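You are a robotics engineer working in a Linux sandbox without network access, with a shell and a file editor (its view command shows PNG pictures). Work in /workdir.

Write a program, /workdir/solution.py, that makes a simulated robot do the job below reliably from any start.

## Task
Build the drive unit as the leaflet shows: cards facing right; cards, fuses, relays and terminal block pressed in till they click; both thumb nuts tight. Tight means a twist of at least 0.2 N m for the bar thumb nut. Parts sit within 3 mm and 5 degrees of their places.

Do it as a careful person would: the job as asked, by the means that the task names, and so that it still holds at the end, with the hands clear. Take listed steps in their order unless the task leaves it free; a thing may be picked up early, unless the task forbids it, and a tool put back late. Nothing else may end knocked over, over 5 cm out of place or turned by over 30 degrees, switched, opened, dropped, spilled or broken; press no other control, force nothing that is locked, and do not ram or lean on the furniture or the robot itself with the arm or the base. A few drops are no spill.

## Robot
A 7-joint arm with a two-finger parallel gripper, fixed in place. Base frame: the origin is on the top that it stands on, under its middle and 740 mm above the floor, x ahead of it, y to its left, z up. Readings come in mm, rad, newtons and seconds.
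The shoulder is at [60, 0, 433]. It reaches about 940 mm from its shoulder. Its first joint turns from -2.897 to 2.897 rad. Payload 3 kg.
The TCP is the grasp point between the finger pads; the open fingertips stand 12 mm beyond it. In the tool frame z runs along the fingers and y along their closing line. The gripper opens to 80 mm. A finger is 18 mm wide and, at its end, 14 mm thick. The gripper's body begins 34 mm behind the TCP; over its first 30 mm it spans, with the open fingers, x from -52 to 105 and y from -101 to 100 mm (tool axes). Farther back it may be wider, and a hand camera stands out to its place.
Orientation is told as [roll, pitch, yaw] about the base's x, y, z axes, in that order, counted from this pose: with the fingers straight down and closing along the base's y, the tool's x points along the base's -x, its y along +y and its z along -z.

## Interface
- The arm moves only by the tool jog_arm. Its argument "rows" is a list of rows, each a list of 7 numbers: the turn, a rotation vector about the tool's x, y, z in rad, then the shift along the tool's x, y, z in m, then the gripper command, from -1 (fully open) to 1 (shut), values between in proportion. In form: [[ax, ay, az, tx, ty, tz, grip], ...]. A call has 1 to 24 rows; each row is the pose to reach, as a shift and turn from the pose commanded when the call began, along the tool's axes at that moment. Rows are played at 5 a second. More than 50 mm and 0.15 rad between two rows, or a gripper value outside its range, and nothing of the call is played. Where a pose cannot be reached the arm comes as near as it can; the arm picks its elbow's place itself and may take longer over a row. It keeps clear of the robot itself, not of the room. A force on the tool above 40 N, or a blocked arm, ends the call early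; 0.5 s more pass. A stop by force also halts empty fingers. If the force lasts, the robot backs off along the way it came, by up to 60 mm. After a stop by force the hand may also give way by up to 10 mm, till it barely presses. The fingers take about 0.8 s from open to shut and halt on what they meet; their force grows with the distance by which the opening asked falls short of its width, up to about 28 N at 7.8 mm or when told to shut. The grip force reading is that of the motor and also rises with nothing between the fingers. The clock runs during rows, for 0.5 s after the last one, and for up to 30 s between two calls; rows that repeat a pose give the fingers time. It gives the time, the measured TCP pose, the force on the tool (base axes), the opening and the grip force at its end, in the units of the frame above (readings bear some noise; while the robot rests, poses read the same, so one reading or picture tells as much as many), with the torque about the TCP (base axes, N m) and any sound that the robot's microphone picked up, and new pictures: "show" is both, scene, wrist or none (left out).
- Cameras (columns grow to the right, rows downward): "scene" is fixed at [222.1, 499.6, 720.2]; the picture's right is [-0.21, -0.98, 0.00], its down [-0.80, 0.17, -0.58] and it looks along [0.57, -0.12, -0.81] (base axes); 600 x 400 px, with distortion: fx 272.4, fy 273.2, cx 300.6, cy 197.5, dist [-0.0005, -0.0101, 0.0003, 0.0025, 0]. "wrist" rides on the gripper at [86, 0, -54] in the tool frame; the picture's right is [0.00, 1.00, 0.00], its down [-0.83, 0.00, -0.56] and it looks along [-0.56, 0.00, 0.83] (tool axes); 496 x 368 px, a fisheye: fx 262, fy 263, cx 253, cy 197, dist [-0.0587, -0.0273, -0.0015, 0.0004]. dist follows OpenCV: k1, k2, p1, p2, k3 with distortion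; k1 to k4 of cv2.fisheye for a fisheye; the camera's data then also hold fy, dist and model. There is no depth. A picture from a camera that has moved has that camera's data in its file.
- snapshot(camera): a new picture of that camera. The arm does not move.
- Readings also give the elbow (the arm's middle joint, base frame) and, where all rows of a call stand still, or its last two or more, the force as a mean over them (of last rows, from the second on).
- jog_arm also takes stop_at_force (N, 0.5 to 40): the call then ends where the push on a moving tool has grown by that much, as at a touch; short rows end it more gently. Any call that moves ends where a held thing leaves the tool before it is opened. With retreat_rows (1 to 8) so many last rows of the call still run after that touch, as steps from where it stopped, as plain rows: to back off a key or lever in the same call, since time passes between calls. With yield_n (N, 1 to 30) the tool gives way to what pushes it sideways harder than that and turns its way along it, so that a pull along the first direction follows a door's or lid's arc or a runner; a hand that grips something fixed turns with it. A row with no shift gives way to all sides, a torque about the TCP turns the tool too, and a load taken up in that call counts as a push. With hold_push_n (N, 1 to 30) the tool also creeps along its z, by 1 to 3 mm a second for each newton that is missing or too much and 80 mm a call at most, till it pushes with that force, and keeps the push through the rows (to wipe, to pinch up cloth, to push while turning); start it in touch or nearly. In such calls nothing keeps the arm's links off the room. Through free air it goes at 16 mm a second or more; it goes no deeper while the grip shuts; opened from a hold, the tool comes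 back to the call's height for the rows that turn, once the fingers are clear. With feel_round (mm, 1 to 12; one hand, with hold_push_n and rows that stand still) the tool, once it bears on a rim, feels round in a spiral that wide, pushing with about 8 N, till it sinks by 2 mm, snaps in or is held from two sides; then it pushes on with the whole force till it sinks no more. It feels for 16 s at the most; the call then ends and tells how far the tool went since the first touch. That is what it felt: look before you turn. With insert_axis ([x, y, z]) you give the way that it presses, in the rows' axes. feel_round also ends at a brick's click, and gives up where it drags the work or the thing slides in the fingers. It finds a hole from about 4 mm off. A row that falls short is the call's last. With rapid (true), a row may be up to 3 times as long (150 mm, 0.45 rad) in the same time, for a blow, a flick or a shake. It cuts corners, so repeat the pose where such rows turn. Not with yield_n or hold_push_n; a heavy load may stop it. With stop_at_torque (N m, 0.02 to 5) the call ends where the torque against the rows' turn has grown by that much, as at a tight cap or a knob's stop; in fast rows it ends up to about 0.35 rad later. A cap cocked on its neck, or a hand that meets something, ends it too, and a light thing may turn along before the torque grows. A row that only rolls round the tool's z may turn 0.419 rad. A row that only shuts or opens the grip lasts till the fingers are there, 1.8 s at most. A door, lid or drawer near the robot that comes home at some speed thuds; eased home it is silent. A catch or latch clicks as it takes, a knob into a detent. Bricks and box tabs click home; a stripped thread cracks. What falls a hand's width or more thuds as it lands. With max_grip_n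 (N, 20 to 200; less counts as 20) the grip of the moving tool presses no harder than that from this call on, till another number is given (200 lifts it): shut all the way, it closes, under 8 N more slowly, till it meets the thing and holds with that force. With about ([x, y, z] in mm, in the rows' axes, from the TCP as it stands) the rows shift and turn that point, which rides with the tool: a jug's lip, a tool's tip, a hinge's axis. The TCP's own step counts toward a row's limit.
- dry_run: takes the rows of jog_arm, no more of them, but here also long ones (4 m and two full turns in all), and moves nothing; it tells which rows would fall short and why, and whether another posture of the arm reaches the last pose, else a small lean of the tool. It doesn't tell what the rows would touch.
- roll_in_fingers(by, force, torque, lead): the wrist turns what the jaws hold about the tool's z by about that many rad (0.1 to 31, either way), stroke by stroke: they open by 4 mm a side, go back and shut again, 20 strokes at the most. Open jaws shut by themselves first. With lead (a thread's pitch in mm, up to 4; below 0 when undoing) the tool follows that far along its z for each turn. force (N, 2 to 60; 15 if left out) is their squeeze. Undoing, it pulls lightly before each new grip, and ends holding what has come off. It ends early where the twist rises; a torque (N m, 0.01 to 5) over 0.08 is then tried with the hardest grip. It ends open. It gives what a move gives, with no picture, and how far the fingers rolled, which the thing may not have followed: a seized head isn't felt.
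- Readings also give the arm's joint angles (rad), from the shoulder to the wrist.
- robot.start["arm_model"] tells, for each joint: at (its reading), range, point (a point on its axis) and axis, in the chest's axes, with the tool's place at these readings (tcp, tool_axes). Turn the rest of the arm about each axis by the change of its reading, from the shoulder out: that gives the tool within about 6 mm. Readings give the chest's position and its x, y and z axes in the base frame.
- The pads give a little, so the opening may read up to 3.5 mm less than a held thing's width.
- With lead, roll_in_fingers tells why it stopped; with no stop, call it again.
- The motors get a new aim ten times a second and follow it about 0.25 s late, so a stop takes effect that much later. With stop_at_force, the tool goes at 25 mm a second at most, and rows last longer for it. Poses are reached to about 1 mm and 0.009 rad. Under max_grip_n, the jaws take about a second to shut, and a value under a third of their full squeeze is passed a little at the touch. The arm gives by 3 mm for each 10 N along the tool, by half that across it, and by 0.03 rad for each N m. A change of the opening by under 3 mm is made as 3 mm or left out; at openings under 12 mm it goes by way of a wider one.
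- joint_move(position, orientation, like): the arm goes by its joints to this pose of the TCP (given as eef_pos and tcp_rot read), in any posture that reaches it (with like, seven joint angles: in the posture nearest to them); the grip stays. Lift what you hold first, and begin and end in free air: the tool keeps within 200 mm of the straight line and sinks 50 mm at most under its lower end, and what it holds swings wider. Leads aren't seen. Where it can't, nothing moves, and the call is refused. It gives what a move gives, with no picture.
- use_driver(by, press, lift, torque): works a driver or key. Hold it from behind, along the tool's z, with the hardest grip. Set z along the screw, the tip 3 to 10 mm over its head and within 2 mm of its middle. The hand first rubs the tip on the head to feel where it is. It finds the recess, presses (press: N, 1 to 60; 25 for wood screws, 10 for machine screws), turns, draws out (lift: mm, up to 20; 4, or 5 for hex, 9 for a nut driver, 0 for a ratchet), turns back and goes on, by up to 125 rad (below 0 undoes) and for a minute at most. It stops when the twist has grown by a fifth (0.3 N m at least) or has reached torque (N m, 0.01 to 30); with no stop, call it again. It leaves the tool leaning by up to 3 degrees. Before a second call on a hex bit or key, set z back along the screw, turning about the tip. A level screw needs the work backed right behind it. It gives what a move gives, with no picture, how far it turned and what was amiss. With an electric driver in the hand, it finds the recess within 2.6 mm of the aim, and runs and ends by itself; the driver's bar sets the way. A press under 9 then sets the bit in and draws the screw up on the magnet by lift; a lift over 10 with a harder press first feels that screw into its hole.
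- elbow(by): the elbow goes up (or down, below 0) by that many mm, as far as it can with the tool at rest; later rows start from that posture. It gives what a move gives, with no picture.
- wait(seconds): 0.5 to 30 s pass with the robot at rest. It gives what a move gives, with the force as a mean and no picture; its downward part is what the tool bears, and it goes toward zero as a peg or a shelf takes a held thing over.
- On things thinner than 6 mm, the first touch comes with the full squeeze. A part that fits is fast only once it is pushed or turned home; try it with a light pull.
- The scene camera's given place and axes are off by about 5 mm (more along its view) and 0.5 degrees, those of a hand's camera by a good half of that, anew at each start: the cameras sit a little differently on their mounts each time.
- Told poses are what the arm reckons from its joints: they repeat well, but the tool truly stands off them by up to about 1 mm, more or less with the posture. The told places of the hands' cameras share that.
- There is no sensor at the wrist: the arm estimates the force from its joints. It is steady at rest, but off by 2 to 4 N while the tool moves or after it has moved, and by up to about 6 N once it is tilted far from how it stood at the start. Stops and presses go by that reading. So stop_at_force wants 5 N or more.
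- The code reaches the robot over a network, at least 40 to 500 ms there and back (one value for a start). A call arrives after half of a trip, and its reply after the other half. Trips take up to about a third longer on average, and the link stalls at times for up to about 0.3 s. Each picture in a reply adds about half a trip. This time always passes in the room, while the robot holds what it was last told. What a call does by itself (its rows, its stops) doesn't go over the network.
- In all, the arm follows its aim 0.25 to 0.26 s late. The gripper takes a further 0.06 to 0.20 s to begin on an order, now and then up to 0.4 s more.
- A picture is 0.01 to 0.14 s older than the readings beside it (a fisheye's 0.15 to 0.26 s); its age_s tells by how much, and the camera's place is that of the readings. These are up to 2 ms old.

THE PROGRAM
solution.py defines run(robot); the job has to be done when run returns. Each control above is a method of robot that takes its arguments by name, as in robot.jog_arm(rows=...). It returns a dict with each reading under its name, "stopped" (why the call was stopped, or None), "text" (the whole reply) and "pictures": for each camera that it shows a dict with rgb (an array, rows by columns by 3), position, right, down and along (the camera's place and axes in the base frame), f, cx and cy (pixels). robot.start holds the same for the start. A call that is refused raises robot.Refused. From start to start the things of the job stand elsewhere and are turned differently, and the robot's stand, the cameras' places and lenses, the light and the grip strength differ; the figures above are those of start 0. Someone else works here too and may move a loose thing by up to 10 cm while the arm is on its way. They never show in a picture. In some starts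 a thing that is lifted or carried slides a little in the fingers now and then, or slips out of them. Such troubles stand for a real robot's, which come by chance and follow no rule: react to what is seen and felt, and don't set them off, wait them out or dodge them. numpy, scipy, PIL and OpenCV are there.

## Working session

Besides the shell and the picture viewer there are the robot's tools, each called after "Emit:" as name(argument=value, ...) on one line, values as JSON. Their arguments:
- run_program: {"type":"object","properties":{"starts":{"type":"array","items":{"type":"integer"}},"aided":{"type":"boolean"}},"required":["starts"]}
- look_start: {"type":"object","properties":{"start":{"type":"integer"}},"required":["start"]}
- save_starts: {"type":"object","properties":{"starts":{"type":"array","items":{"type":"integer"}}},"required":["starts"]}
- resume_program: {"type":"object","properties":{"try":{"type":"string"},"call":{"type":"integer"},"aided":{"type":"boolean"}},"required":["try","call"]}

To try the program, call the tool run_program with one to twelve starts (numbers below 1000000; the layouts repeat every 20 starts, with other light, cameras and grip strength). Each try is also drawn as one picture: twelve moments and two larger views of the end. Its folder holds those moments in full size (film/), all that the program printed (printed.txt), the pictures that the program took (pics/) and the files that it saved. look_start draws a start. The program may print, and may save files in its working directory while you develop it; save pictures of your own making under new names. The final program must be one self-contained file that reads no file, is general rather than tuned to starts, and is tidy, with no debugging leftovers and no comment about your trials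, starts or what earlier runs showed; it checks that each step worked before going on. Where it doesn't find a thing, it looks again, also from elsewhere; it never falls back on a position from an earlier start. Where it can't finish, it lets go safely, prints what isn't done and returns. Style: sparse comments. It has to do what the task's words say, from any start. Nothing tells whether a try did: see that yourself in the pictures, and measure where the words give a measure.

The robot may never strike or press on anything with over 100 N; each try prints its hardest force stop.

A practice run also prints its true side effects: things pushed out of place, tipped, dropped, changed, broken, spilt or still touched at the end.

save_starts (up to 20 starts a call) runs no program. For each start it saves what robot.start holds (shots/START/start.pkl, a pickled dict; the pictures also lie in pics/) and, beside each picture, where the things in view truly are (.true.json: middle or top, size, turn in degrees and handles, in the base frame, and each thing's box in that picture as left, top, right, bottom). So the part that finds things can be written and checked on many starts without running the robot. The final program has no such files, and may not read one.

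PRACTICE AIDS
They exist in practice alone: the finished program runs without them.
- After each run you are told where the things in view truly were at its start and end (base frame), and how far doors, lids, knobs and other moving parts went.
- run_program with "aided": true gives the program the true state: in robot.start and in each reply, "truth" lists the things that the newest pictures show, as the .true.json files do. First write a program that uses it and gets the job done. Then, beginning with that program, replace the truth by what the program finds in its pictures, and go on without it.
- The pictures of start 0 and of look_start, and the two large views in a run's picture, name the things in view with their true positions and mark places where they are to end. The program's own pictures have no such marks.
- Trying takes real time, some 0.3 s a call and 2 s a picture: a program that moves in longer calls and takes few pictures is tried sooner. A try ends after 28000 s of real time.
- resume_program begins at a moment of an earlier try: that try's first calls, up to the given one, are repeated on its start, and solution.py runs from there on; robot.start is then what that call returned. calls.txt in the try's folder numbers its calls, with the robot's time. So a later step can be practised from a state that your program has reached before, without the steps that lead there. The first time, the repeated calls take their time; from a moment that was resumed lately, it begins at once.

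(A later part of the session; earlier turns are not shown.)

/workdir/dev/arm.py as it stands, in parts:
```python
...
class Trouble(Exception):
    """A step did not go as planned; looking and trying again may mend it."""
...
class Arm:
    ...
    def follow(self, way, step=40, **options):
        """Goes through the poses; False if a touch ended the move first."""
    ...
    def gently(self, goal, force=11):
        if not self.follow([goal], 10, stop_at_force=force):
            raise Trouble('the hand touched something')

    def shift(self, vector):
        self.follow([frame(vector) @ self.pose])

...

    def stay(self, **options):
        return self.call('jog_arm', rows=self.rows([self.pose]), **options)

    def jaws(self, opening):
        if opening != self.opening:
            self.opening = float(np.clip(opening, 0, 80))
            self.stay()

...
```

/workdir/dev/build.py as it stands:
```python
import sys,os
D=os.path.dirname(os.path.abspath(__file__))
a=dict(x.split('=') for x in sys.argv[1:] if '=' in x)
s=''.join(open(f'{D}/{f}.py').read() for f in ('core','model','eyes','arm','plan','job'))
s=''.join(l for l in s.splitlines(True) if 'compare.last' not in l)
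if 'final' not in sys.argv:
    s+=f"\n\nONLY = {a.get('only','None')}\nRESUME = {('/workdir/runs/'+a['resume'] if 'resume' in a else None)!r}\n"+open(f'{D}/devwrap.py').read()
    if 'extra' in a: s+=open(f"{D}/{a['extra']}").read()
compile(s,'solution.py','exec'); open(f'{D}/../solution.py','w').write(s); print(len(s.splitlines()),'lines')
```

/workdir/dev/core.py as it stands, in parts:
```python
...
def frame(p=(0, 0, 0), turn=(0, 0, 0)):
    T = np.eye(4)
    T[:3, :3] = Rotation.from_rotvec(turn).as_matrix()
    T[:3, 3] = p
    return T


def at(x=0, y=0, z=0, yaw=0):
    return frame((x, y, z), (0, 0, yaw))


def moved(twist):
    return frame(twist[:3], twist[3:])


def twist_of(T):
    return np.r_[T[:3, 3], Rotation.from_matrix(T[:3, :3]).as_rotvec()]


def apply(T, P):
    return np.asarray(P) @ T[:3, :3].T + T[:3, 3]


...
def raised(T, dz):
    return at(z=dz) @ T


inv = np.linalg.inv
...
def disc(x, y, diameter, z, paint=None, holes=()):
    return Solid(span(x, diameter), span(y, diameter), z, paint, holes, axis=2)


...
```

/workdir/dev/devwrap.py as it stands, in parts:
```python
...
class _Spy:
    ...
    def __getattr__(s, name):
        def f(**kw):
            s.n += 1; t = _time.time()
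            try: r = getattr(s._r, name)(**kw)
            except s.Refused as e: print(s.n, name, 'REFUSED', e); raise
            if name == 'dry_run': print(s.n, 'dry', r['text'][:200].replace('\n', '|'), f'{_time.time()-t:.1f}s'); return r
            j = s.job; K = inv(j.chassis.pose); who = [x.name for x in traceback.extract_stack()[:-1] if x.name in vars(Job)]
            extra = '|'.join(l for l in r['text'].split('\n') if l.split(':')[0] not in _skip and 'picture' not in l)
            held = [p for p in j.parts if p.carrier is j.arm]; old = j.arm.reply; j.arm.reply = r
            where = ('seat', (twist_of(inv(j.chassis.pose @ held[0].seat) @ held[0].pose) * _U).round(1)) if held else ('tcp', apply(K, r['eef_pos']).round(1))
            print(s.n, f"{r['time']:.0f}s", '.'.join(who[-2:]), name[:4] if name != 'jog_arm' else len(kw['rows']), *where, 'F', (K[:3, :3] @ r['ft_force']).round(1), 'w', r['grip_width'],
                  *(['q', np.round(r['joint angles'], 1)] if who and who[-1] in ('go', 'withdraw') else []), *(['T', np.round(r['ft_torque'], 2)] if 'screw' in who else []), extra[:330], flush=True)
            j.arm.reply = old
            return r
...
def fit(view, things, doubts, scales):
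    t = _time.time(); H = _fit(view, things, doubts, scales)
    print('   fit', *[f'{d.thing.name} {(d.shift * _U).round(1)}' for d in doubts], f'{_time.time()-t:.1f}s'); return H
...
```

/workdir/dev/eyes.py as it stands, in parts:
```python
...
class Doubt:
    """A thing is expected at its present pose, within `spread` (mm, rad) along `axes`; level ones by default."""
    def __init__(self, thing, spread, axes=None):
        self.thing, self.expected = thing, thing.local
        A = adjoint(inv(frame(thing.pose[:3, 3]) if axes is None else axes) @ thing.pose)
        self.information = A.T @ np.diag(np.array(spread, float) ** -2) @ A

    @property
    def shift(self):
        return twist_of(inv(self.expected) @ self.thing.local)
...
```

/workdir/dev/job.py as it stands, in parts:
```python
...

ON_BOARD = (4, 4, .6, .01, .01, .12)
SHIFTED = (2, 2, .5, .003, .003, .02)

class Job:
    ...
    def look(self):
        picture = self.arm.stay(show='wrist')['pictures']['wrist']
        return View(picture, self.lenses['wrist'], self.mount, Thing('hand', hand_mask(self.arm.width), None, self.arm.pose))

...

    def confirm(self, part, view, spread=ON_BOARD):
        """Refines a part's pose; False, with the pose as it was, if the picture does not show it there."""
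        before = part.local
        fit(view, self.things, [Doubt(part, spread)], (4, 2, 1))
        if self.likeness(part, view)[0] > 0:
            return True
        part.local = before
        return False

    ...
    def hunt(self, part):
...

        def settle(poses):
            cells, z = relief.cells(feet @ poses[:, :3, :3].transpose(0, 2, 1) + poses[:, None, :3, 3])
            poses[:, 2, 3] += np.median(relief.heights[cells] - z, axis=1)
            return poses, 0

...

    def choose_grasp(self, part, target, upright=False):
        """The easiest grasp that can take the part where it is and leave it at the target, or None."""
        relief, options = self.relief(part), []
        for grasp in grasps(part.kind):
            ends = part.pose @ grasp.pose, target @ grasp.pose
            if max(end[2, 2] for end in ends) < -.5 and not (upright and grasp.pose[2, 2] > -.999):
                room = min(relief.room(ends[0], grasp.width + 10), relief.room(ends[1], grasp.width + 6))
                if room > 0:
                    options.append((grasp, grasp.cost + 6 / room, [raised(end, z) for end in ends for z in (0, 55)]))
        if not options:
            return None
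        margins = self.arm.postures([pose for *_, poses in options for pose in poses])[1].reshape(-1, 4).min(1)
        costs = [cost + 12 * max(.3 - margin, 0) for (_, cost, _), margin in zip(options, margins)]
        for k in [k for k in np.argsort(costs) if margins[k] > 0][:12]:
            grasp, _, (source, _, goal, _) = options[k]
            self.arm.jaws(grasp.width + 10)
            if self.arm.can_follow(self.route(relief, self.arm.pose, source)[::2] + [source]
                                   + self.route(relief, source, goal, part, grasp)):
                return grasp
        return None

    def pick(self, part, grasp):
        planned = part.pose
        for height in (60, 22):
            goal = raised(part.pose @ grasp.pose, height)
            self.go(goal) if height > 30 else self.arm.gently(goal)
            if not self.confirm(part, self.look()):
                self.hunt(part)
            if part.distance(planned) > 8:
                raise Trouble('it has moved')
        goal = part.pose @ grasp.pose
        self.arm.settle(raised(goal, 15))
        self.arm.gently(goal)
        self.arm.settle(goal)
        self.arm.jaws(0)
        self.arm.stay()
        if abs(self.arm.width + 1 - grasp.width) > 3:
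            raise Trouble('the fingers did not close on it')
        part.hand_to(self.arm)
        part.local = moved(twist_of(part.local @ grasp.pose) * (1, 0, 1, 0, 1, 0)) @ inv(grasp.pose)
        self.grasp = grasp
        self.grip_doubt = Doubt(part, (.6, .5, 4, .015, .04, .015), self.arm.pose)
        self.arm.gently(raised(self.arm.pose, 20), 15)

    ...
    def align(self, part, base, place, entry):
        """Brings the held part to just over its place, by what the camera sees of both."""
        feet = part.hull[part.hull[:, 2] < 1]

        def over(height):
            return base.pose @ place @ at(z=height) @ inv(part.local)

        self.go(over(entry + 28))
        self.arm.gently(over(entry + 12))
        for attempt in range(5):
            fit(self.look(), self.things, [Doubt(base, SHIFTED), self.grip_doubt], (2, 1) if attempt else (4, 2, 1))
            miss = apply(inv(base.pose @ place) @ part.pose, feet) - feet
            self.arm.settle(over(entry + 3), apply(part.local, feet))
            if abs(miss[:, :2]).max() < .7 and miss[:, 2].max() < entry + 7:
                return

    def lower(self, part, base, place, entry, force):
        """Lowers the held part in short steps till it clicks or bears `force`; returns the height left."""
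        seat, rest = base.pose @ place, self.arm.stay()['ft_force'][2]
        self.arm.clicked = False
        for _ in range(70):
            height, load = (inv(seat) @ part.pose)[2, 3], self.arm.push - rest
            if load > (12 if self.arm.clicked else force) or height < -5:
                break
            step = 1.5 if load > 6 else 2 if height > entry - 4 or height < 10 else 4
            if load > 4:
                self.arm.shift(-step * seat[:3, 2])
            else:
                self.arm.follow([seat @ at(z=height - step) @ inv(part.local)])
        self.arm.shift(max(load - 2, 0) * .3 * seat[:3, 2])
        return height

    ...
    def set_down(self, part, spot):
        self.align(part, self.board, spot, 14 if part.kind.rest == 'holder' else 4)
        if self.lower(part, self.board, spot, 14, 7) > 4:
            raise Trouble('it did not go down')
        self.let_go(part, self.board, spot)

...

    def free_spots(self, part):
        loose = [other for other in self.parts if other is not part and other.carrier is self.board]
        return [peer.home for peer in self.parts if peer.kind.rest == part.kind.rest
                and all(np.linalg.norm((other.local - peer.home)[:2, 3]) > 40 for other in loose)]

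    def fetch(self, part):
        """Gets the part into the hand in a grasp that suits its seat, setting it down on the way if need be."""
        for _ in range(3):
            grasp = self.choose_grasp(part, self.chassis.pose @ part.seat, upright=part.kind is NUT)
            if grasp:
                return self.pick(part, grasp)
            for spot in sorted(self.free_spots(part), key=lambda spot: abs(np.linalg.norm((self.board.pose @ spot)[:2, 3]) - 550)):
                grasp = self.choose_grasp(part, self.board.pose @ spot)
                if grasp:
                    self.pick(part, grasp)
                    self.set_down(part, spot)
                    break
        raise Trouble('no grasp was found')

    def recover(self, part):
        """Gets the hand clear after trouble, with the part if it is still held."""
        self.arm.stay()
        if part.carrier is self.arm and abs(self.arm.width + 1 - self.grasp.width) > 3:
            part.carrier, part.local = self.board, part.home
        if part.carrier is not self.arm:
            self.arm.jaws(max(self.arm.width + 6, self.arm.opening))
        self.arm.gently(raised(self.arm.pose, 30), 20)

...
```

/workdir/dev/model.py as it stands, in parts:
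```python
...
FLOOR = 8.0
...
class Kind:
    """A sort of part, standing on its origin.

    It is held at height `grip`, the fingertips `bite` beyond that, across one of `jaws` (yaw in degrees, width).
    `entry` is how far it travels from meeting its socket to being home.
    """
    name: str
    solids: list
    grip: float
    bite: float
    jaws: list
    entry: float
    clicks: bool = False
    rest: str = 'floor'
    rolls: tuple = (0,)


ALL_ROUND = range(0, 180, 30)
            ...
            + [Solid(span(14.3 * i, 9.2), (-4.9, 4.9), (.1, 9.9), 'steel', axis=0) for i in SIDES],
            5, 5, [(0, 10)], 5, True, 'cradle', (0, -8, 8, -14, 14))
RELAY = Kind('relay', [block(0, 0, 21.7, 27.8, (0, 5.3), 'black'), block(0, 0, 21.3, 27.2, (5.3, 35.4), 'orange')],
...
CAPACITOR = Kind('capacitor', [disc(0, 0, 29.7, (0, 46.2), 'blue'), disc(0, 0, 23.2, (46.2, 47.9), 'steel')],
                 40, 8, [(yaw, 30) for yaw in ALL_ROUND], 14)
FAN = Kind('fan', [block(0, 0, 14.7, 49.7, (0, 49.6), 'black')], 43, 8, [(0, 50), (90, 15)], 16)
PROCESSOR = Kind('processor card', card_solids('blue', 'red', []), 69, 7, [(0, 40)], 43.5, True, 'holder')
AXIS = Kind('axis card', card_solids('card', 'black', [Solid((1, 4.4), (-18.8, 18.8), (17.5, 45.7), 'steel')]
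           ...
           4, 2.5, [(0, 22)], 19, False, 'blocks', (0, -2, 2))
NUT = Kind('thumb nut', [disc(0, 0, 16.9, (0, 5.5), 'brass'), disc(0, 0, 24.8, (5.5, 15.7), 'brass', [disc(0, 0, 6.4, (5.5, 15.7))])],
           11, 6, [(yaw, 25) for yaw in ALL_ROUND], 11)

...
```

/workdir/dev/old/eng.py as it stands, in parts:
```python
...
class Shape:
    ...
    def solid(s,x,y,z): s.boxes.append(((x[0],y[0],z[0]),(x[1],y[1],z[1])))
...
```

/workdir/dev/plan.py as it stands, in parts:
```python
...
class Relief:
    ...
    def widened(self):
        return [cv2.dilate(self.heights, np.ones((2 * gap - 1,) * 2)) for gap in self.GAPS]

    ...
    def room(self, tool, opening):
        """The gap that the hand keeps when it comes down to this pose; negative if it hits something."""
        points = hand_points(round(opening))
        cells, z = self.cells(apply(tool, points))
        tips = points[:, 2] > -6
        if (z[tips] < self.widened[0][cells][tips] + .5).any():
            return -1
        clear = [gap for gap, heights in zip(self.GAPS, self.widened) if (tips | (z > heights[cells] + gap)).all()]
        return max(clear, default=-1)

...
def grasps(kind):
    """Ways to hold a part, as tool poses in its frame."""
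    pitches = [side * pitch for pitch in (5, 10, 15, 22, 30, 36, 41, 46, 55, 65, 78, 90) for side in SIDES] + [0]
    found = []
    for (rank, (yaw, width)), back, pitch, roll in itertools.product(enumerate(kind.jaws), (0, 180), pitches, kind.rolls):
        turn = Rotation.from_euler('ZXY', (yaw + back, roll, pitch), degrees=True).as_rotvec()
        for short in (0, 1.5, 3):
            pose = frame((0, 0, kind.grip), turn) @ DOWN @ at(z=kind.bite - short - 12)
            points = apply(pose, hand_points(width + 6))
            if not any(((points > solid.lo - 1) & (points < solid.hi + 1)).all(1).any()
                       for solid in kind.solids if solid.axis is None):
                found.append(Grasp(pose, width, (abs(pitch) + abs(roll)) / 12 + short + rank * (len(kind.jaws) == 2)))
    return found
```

View /workdir/pics/q6.png

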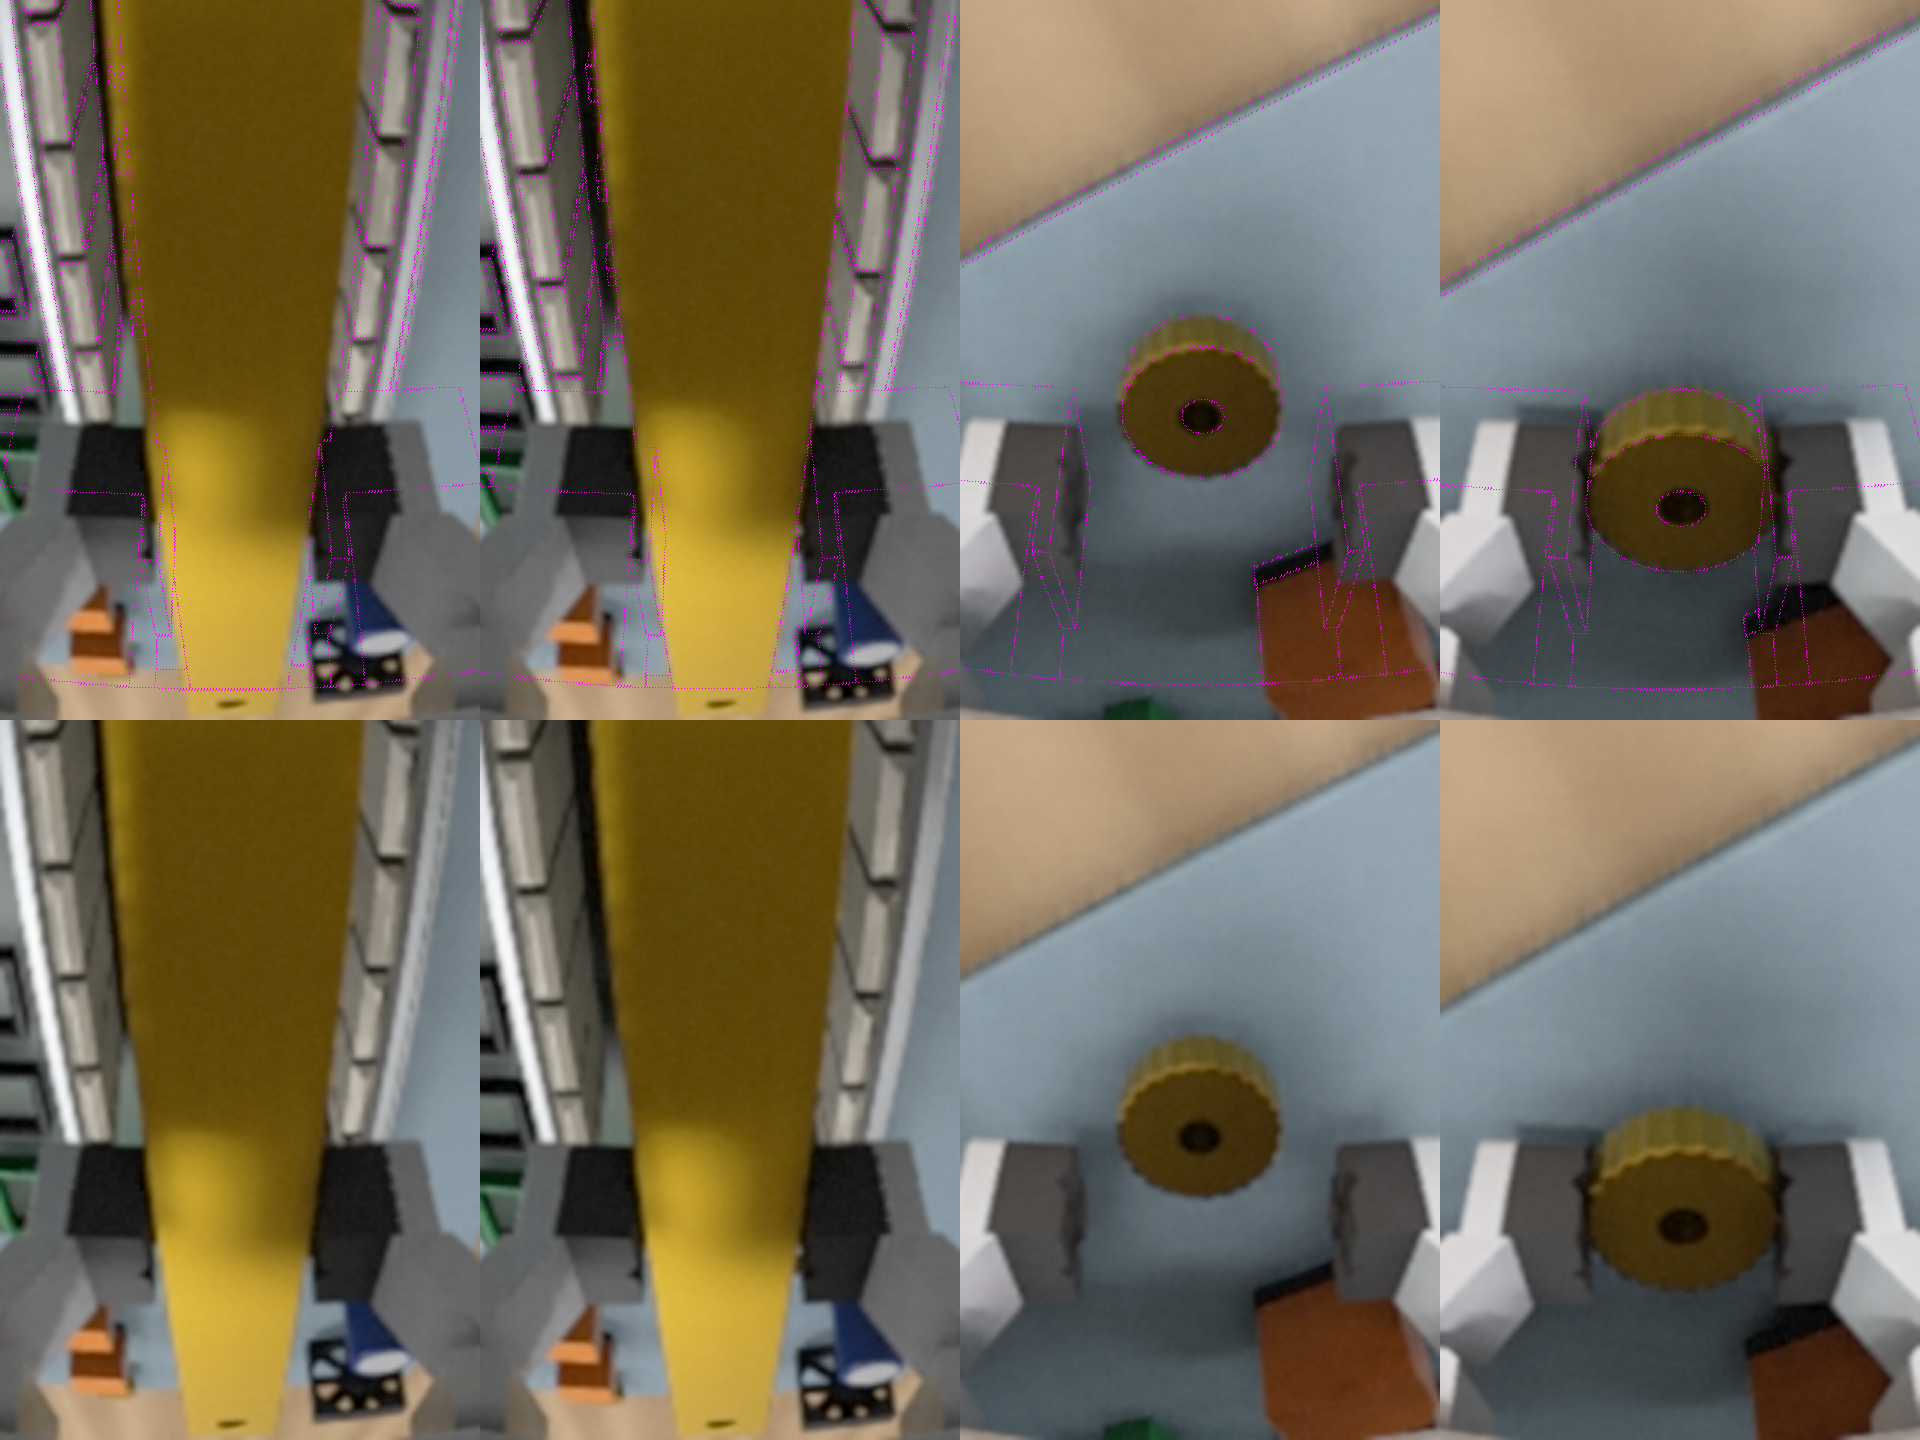

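```bash
cd /workdir/dev && export OMP_NUM_THREADS=1 OPENBLAS_NUM_THREADS=1 && python - <<'EOF'
def sub(f,*pairs):
    s=open(f).read()
    for a,b in zip(pairs[::2],pairs[1::2]):
        assert a in s,(f,a)
        s=s.replace(a,b)
    open(f,'w').write(s)
open('ed.py','w').write('''def sub(f,*pairs):
    s=open(f).read()
    for a,b in zip(pairs[::2],pairs[1::2]):
        assert a in s,(f,a)
        s=s.replace(a,b)
    open(f,'w').write(s)
def cut(f,a,b,new):
    s=open(f).read(); i=s.index(a); j=s.index(b,i) if b else len(s); open(f,'w').write(s[:i]+new+s[j:])
''')
from ed import *
cut('arm.py','    def settle(','    def stay(','''    def toward(self, goal):
        """A share of the way to the goal: the joints stick, and a full correction overshoots."""
        return self.pose @ moved(.35 * twist_of(inv(self.pose) @ goal))

    def settle(self, goal, tolerance, points=np.zeros((1, 3))):
        """Corrects till these points of the tool frame are where the goal puts them."""
        for _ in range(5):
            miss = abs(apply(goal, points) - apply(self.pose, points)).max(0)
            if (miss < (tolerance, tolerance, .9)).all():
                break
            self.follow([goal if miss.max() > 1.8 else self.toward(goal)])

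''')
sub('model.py','''    rolls: tuple = (0,)
''','''    rolls: tuple = (0,)
    round_about: int = None
''',"(0, -8, 8, -14, 14))","(0, -8, 8, -14, 14), 0)","for yaw in ALL_ROUND], 14)","for yaw in ALL_ROUND], 14, round_about=2)",
"11, 6, [(yaw, 25) for yaw in ALL_ROUND], 11)","11, 4.5, [(yaw, 26) for yaw in ALL_ROUND], 11, round_about=2)","disc(0, 0, 24.8,","disc(0, 0, 25.3,","69, 7, [(0, 40)]","69.5, 6.5, [(0, 40)]")
sub('eyes.py','''** -2) @ A
''','''** -2) @ A
        if isinstance(thing, Part) and thing.kind.round_about is not None:
            self.information[3 + thing.kind.round_about, 3 + thing.kind.round_about] += 1e7
''')
sub('plan.py','self.widened[0][cells][tips] + .5)','self.widened[0][cells][tips] + 1.5)','(points > solid.lo - 1) & (points < solid.hi + 1)','(points > solid.lo - 2) & (points < solid.hi + 2)')
sub('job.py','ON_BOARD = (4, 4, .6, .01, .01, .12)','ON_BOARD = (4, 4, .1, .002, .002, .12)',
'''        self.arm.settle(raised(goal, 15))
        self.arm.gently(goal)
        self.arm.settle(goal)
        self.arm.jaws(0)
        self.arm.stay()
''','''        self.arm.settle(raised(goal, 22), 1.8)
        self.arm.gently(raised(goal, .3))
        self.arm.settle(goal, .7)
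        self.arm.jaws(0)
''','(.6, .5, 4, .015, .04, .015)','(.5, 1.2, 4, .015, .04, .015)',
'''            fit(self.look(), self.things, [Doubt(base, SHIFTED), self.grip_doubt], (2, 1) if attempt else (4, 2, 1))
            miss = apply(inv(base.pose @ place) @ part.pose, feet) - feet
            self.arm.settle(over(entry + 3), apply(part.local, feet))
            if abs(miss[:, :2]).max() < .7 and miss[:, 2].max() < entry + 7:
                return
''','''            aimed = over(entry + 3)
            fit(self.look(), self.things, [Doubt(base, SHIFTED), self.grip_doubt], (2, 1) if attempt else (4, 2, 1))
            held = apply(part.local, feet)
            self.arm.settle(over(entry + 3), .5 if attempt else 1.8, held)
            if attempt and abs(apply(over(entry + 3), held) - apply(aimed, held))[:, :2].max() < .8:
                return
''',"self.arm.stay()['ft_force'][2]","self.arm.push",
'''            step = 1.5 if load > 6 else 2 if height > entry - 4 or height < 10 else 4
            if load > 4:
                self.arm.shift(-step * seat[:3, 2])
            else:
                self.arm.follow([seat @ at(z=height - step) @ inv(part.local)])
''','''            step = 1.5 if load > 8 else 2 if height > entry - 3 else np.clip(height / 3, 2, 7)
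            aim = self.arm.toward(seat @ at(z=height) @ inv(part.local)) if load < 5 else self.arm.pose
            self.arm.follow([frame(-step * seat[:3, 2]) @ aim])
''')
sub('job.py','''spread=ON_BOARD):''','''spread=None):''','''[Doubt(part, spread)], (4, 2, 1))''','''[Doubt(part, spread or (IN_HOLDER if part.kind.rest == 'holder' else ON_BOARD))], (4, 2, 1))''',
'SHIFTED =','IN_HOLDER = (2, 4, .1, .02, .02, .04)\nSHIFTED =')
cut('job.py','    def free_spots(','    def recover(','''    def free_spots(self, part):
        """Places on the board to put a part down, those in easiest reach first."""
        spots = [peer.home for peer in self.parts if peer.kind.rest == part.kind.rest]
        if part.kind.rest == 'floor':
            spots = [at(x, y, FLOOR) for x in range(195, 330, 40) for y in range(-60, 110, 40)]
        loose = [other for other in self.parts if other is not part and other.carrier is self.board]
        spots = [spot for spot in spots if all(np.linalg.norm((other.local - spot)[:2, 3]) > 45 for other in loose)]
        return sorted(spots, key=lambda spot: abs(np.linalg.norm((self.board.pose @ spot)[:2, 3]) - 550))

    def fetch(self, part):
        """Gets the part into the hand in a grasp that suits its seat, setting it down on the way if need be."""
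        seat, upright = self.chassis.pose @ part.seat, part.kind is NUT
        grasp = self.choose_grasp(part, part.pose, seat, upright)
        for spot in [] if grasp else self.free_spots(part):
            if self.choose_grasp(part, self.board.pose @ spot, seat, upright):
                first = self.choose_grasp(part, part.pose, self.board.pose @ spot)
                if first:
                    self.pick(part, first)
                    self.set_down(part, spot)
                    grasp = self.choose_grasp(part, part.pose, seat, upright)
                    break
        if not grasp:
            raise Trouble('no grasp was found')
        self.pick(part, grasp)

''')
sub('job.py','def choose_grasp(self, part, target, upright=False):','def choose_grasp(self, part, origin, target, upright=False):','take the part where it is and leave','take the part at the origin and leave','ends = part.pose @ grasp.pose, target','ends = origin @ grasp.pose, target')
sub('devwrap.py',"and 'picture' not in l)","and 'picture' not in l and 'stops so far' not in l)")
EOF
python q3.py | awk '$1==2||$1==12' | cut -c1-150; python build.py only=[13,14,15] resume=013_start1/state14.pkl
```

```text
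2 fuse 29 15 4.1 r2 w10 [-0.  8.  5.] m0.44 | 5.6 r2 w10 [-0.  8.  5.] m0.43 | 0.7
2 fuse 50 17 4.1 r2 w10 [ 0.  8. -5.] m0.36 | 4.9 r2 w10 [ 0.  8. -0.] m0.2 | 0.5
2 relay 78 78 0.9 r7 w22 [90.  0.  0.] m0.68 | 0.9 r7 w22 [-90.   0.   0.] m0.68 | 0.5
2 relay 41 21 0.9 r7 w22 [90.  0.  0.] m0.53 | 1.3 r7 w22 [90.  0. -5.] m0.5 | 0.3
2 termin 44 42 0.9 r7 w14 [-0.  0.  0.] m0.67 | 1.3 r7 w14 [-0.  0. -5.] m0.69 | 0.4
2 capaci 148 132 0.9 r7 w30 [-0.  0.  0.] m0.75 | 0.9 r7 w30 [30.  0.  0.] m0.75 | 0.8
2 fan 75 36 0.9 r7 w50 [180.   0.   0.] m0.4 | 1.3 r7 w50 [-0.  0.  5.] m0.31 | 0.4
2 proces 76 6 6.9 r7 w40 [-0.  0. 36.] m0.05 | 8.1 r7 w40 [-0.  0. 41.] m0.11 | 0.3
2 axis c 71 15 5.1 r7 w40 [-0.  0. 36.] m0.2 | 5.1 r12 w40 [-0.  0. 30.] m0.12 | 0.6
2 axis c 71 12 5.4 r12 w40 [-0.  0. 30.] m0.1 | 5.5 r7 w40 [-0.  0. 36.] m0.17 | 0.2
2 axis c 59 18 4.1 r7 w40 [-0.  0. 22.] m0.18 | 4.2 r12 w40 [-0.  0. 15.] m0.1 | 0.1
2 axis c 72 28 4.2 r7 w40 [180.   0. -30.] m0.23 | 4.2 r12 w40 [180.   0. -22.] m0.14 | 0.2
2 axis c 76 44 2.9 r7 w40 [180.   0. -22.] m0.28 | 3.0 r7 w40 [-0.  0. 22.] m0.28 | 0.2
2 clamp  79 68 1.7 r4 w22 [0. 2. 0.] m0.43 | 2.1 r4 w22 [-0.  2. -5.] m0.38 | 0.4
2 thumb  496 38 3.4 r12 w26 [ 30.   0. -10.] m0.13 | 3.9 r7 w26 [150.   0.  10.] m0.12 | 1.1
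2 thumb  509 125 1.3 r12 w26 [ -0.   0. -10.] m0.32 | 1.4 r12 w26 [180.   0.  10.] m0.29 | 1.0
12 fuse 29 10 4.2 r2 w10 [-0.  8.  5.] m0.29 | 5.7 r2 w10 [-0.  8.  5.] m0.29 | 0.4
12 fuse 50 5 6.8 r2 w10 [ -0.   8. -15.] m0.27 | 8.2 r2 w10 [ -0.   8. -15.] m0.28 | 0.5
12 relay 78 72 0.9 r7 w22 [90.  0.  0.] m0.65 | 0.9 r7 w22 [-90.   0.   0.] m0.65 | 0.3
12 relay 41 21 0.9 r7 w22 [90.  0.  0.] m0.32 | 1.3 r7 w22 [90.  0.  5.] m0.36 | 0.2
12 termin 44 33 0.9 r7 w14 [-0.  0.  0.] m0.62 | 1.3 r7 w14 [-0.  0. -5.] m0.65 | 0.2
12 capaci 148 119 0.9 r7 w30 [-0.  0.  0.] m0.74 | 0.9 r7 w30 [30.  0.  0.] m0.74 | 0.8
12 fan 75 30 1.6 r7 w50 [180.   0.   0.] m0.24 | 2.0 r7 w50 [-180.    0.   -5.] m0.24 | 0.3
12 proces 76 12 5.6 r12 w40 [-0.  0. 30.] m0.08 | 5.7 r7 w40 [-0.  0. 36.] m0.14 | 0.2
12 axis c 71 27 4.1 r12 w40 [-0.  0. 30.] m0.21 | 4.1 r7 w40 [-0.  0. 36.] m0.28 | 0.2
12 axis c 71 27 3.1 r12 w40 [-0.  0. 30.] m0.29 | 3.3 r12 w40 [-0.  0. 22.] m0.22 | 0.2
12 axis c 59 30 3.2 r12 w40 [-0.  0. 15.] m0.18 | 3.2 r7 w40 [-0.  0. 22.] m0.26 | 0.1
12 axis c 72 25 2.4 r12 w40 [-0.  0. 10.] m0.22 | 2.5 r12 w40 [-0.  0.  5.] m0.17 | 0.2
12 axis c 76 47 1.2 r12 w40 [-0.  0.  5.] m0.27 | 1.3 r12 w40 [-0.  0. 10.] m0.32 | 0.2
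12 clamp  79 46 1.7 r4 w22 [0. 2. 0.] m0.52 | 2.1 r4 w22 [-0.  2. -5.] m0.48 | 0.3
12 thumb  496 11 5.0 r7 w26 [150.   0.  15.] m0.06 | 5.0 r7 w26 [-30.   0. -15.] m0.06 | 1.0
12 thumb  509 76 2.0 r12 w26 [ -0.   0. -15.] m0.28 | 2.1 r12 w26 [150.   0.  15.] m0.27 | 1.0
1191 lines
```

```bash
cd /workdir; ls; ls dev runs; wc -l dev/*.py solution.py
```

```text
dev
pics
runs
shots
solution.py
start0
dev:
arm.py
base.py
build.py
cf.py
ch2.py
ch5_0.pkl
core.py
devwrap.py
ed.py
eyes.py
ik.py
job.py
kits.py
lib.py
mfit.py
model.py
old
p2.pkl
pf.py
plan.py
q1.py
q2.py
q3.py
q4.py
q5.py
q6.py
t0.py
t1.py
t2.py
t3.py
vis.py
x1.py

runs:
002_start7
003_start11
004_start11
005_start5
006_start16
007_start2
008_start5
009_start5
010_start2
011_start2
012_start0
013_start1
   145 dev/arm.py
    32 dev/base.py
     9 dev/build.py
    16 dev/cf.py
    34 dev/ch2.py
   287 dev/core.py
    63 dev/devwrap.py
     8 dev/ed.py
   171 dev/eyes.py
    34 dev/ik.py
   292 dev/job.py
     7 dev/kits.py
    30 dev/lib.py
    73 dev/mfit.py
   135 dev/model.py
    33 dev/pf.py
    95 dev/plan.py
    21 dev/q1.py
    10 dev/q2.py
    16 dev/q3.py
    17 dev/q4.py
    19 dev/q5.py
     6 dev/q6.py
    34 dev/t0.py
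    18 dev/t1.py
    44 dev/t2.py
    15 dev/t3.py
    48 dev/vis.py
    19 dev/x1.py
  1191 solution.py
  2922 total
```

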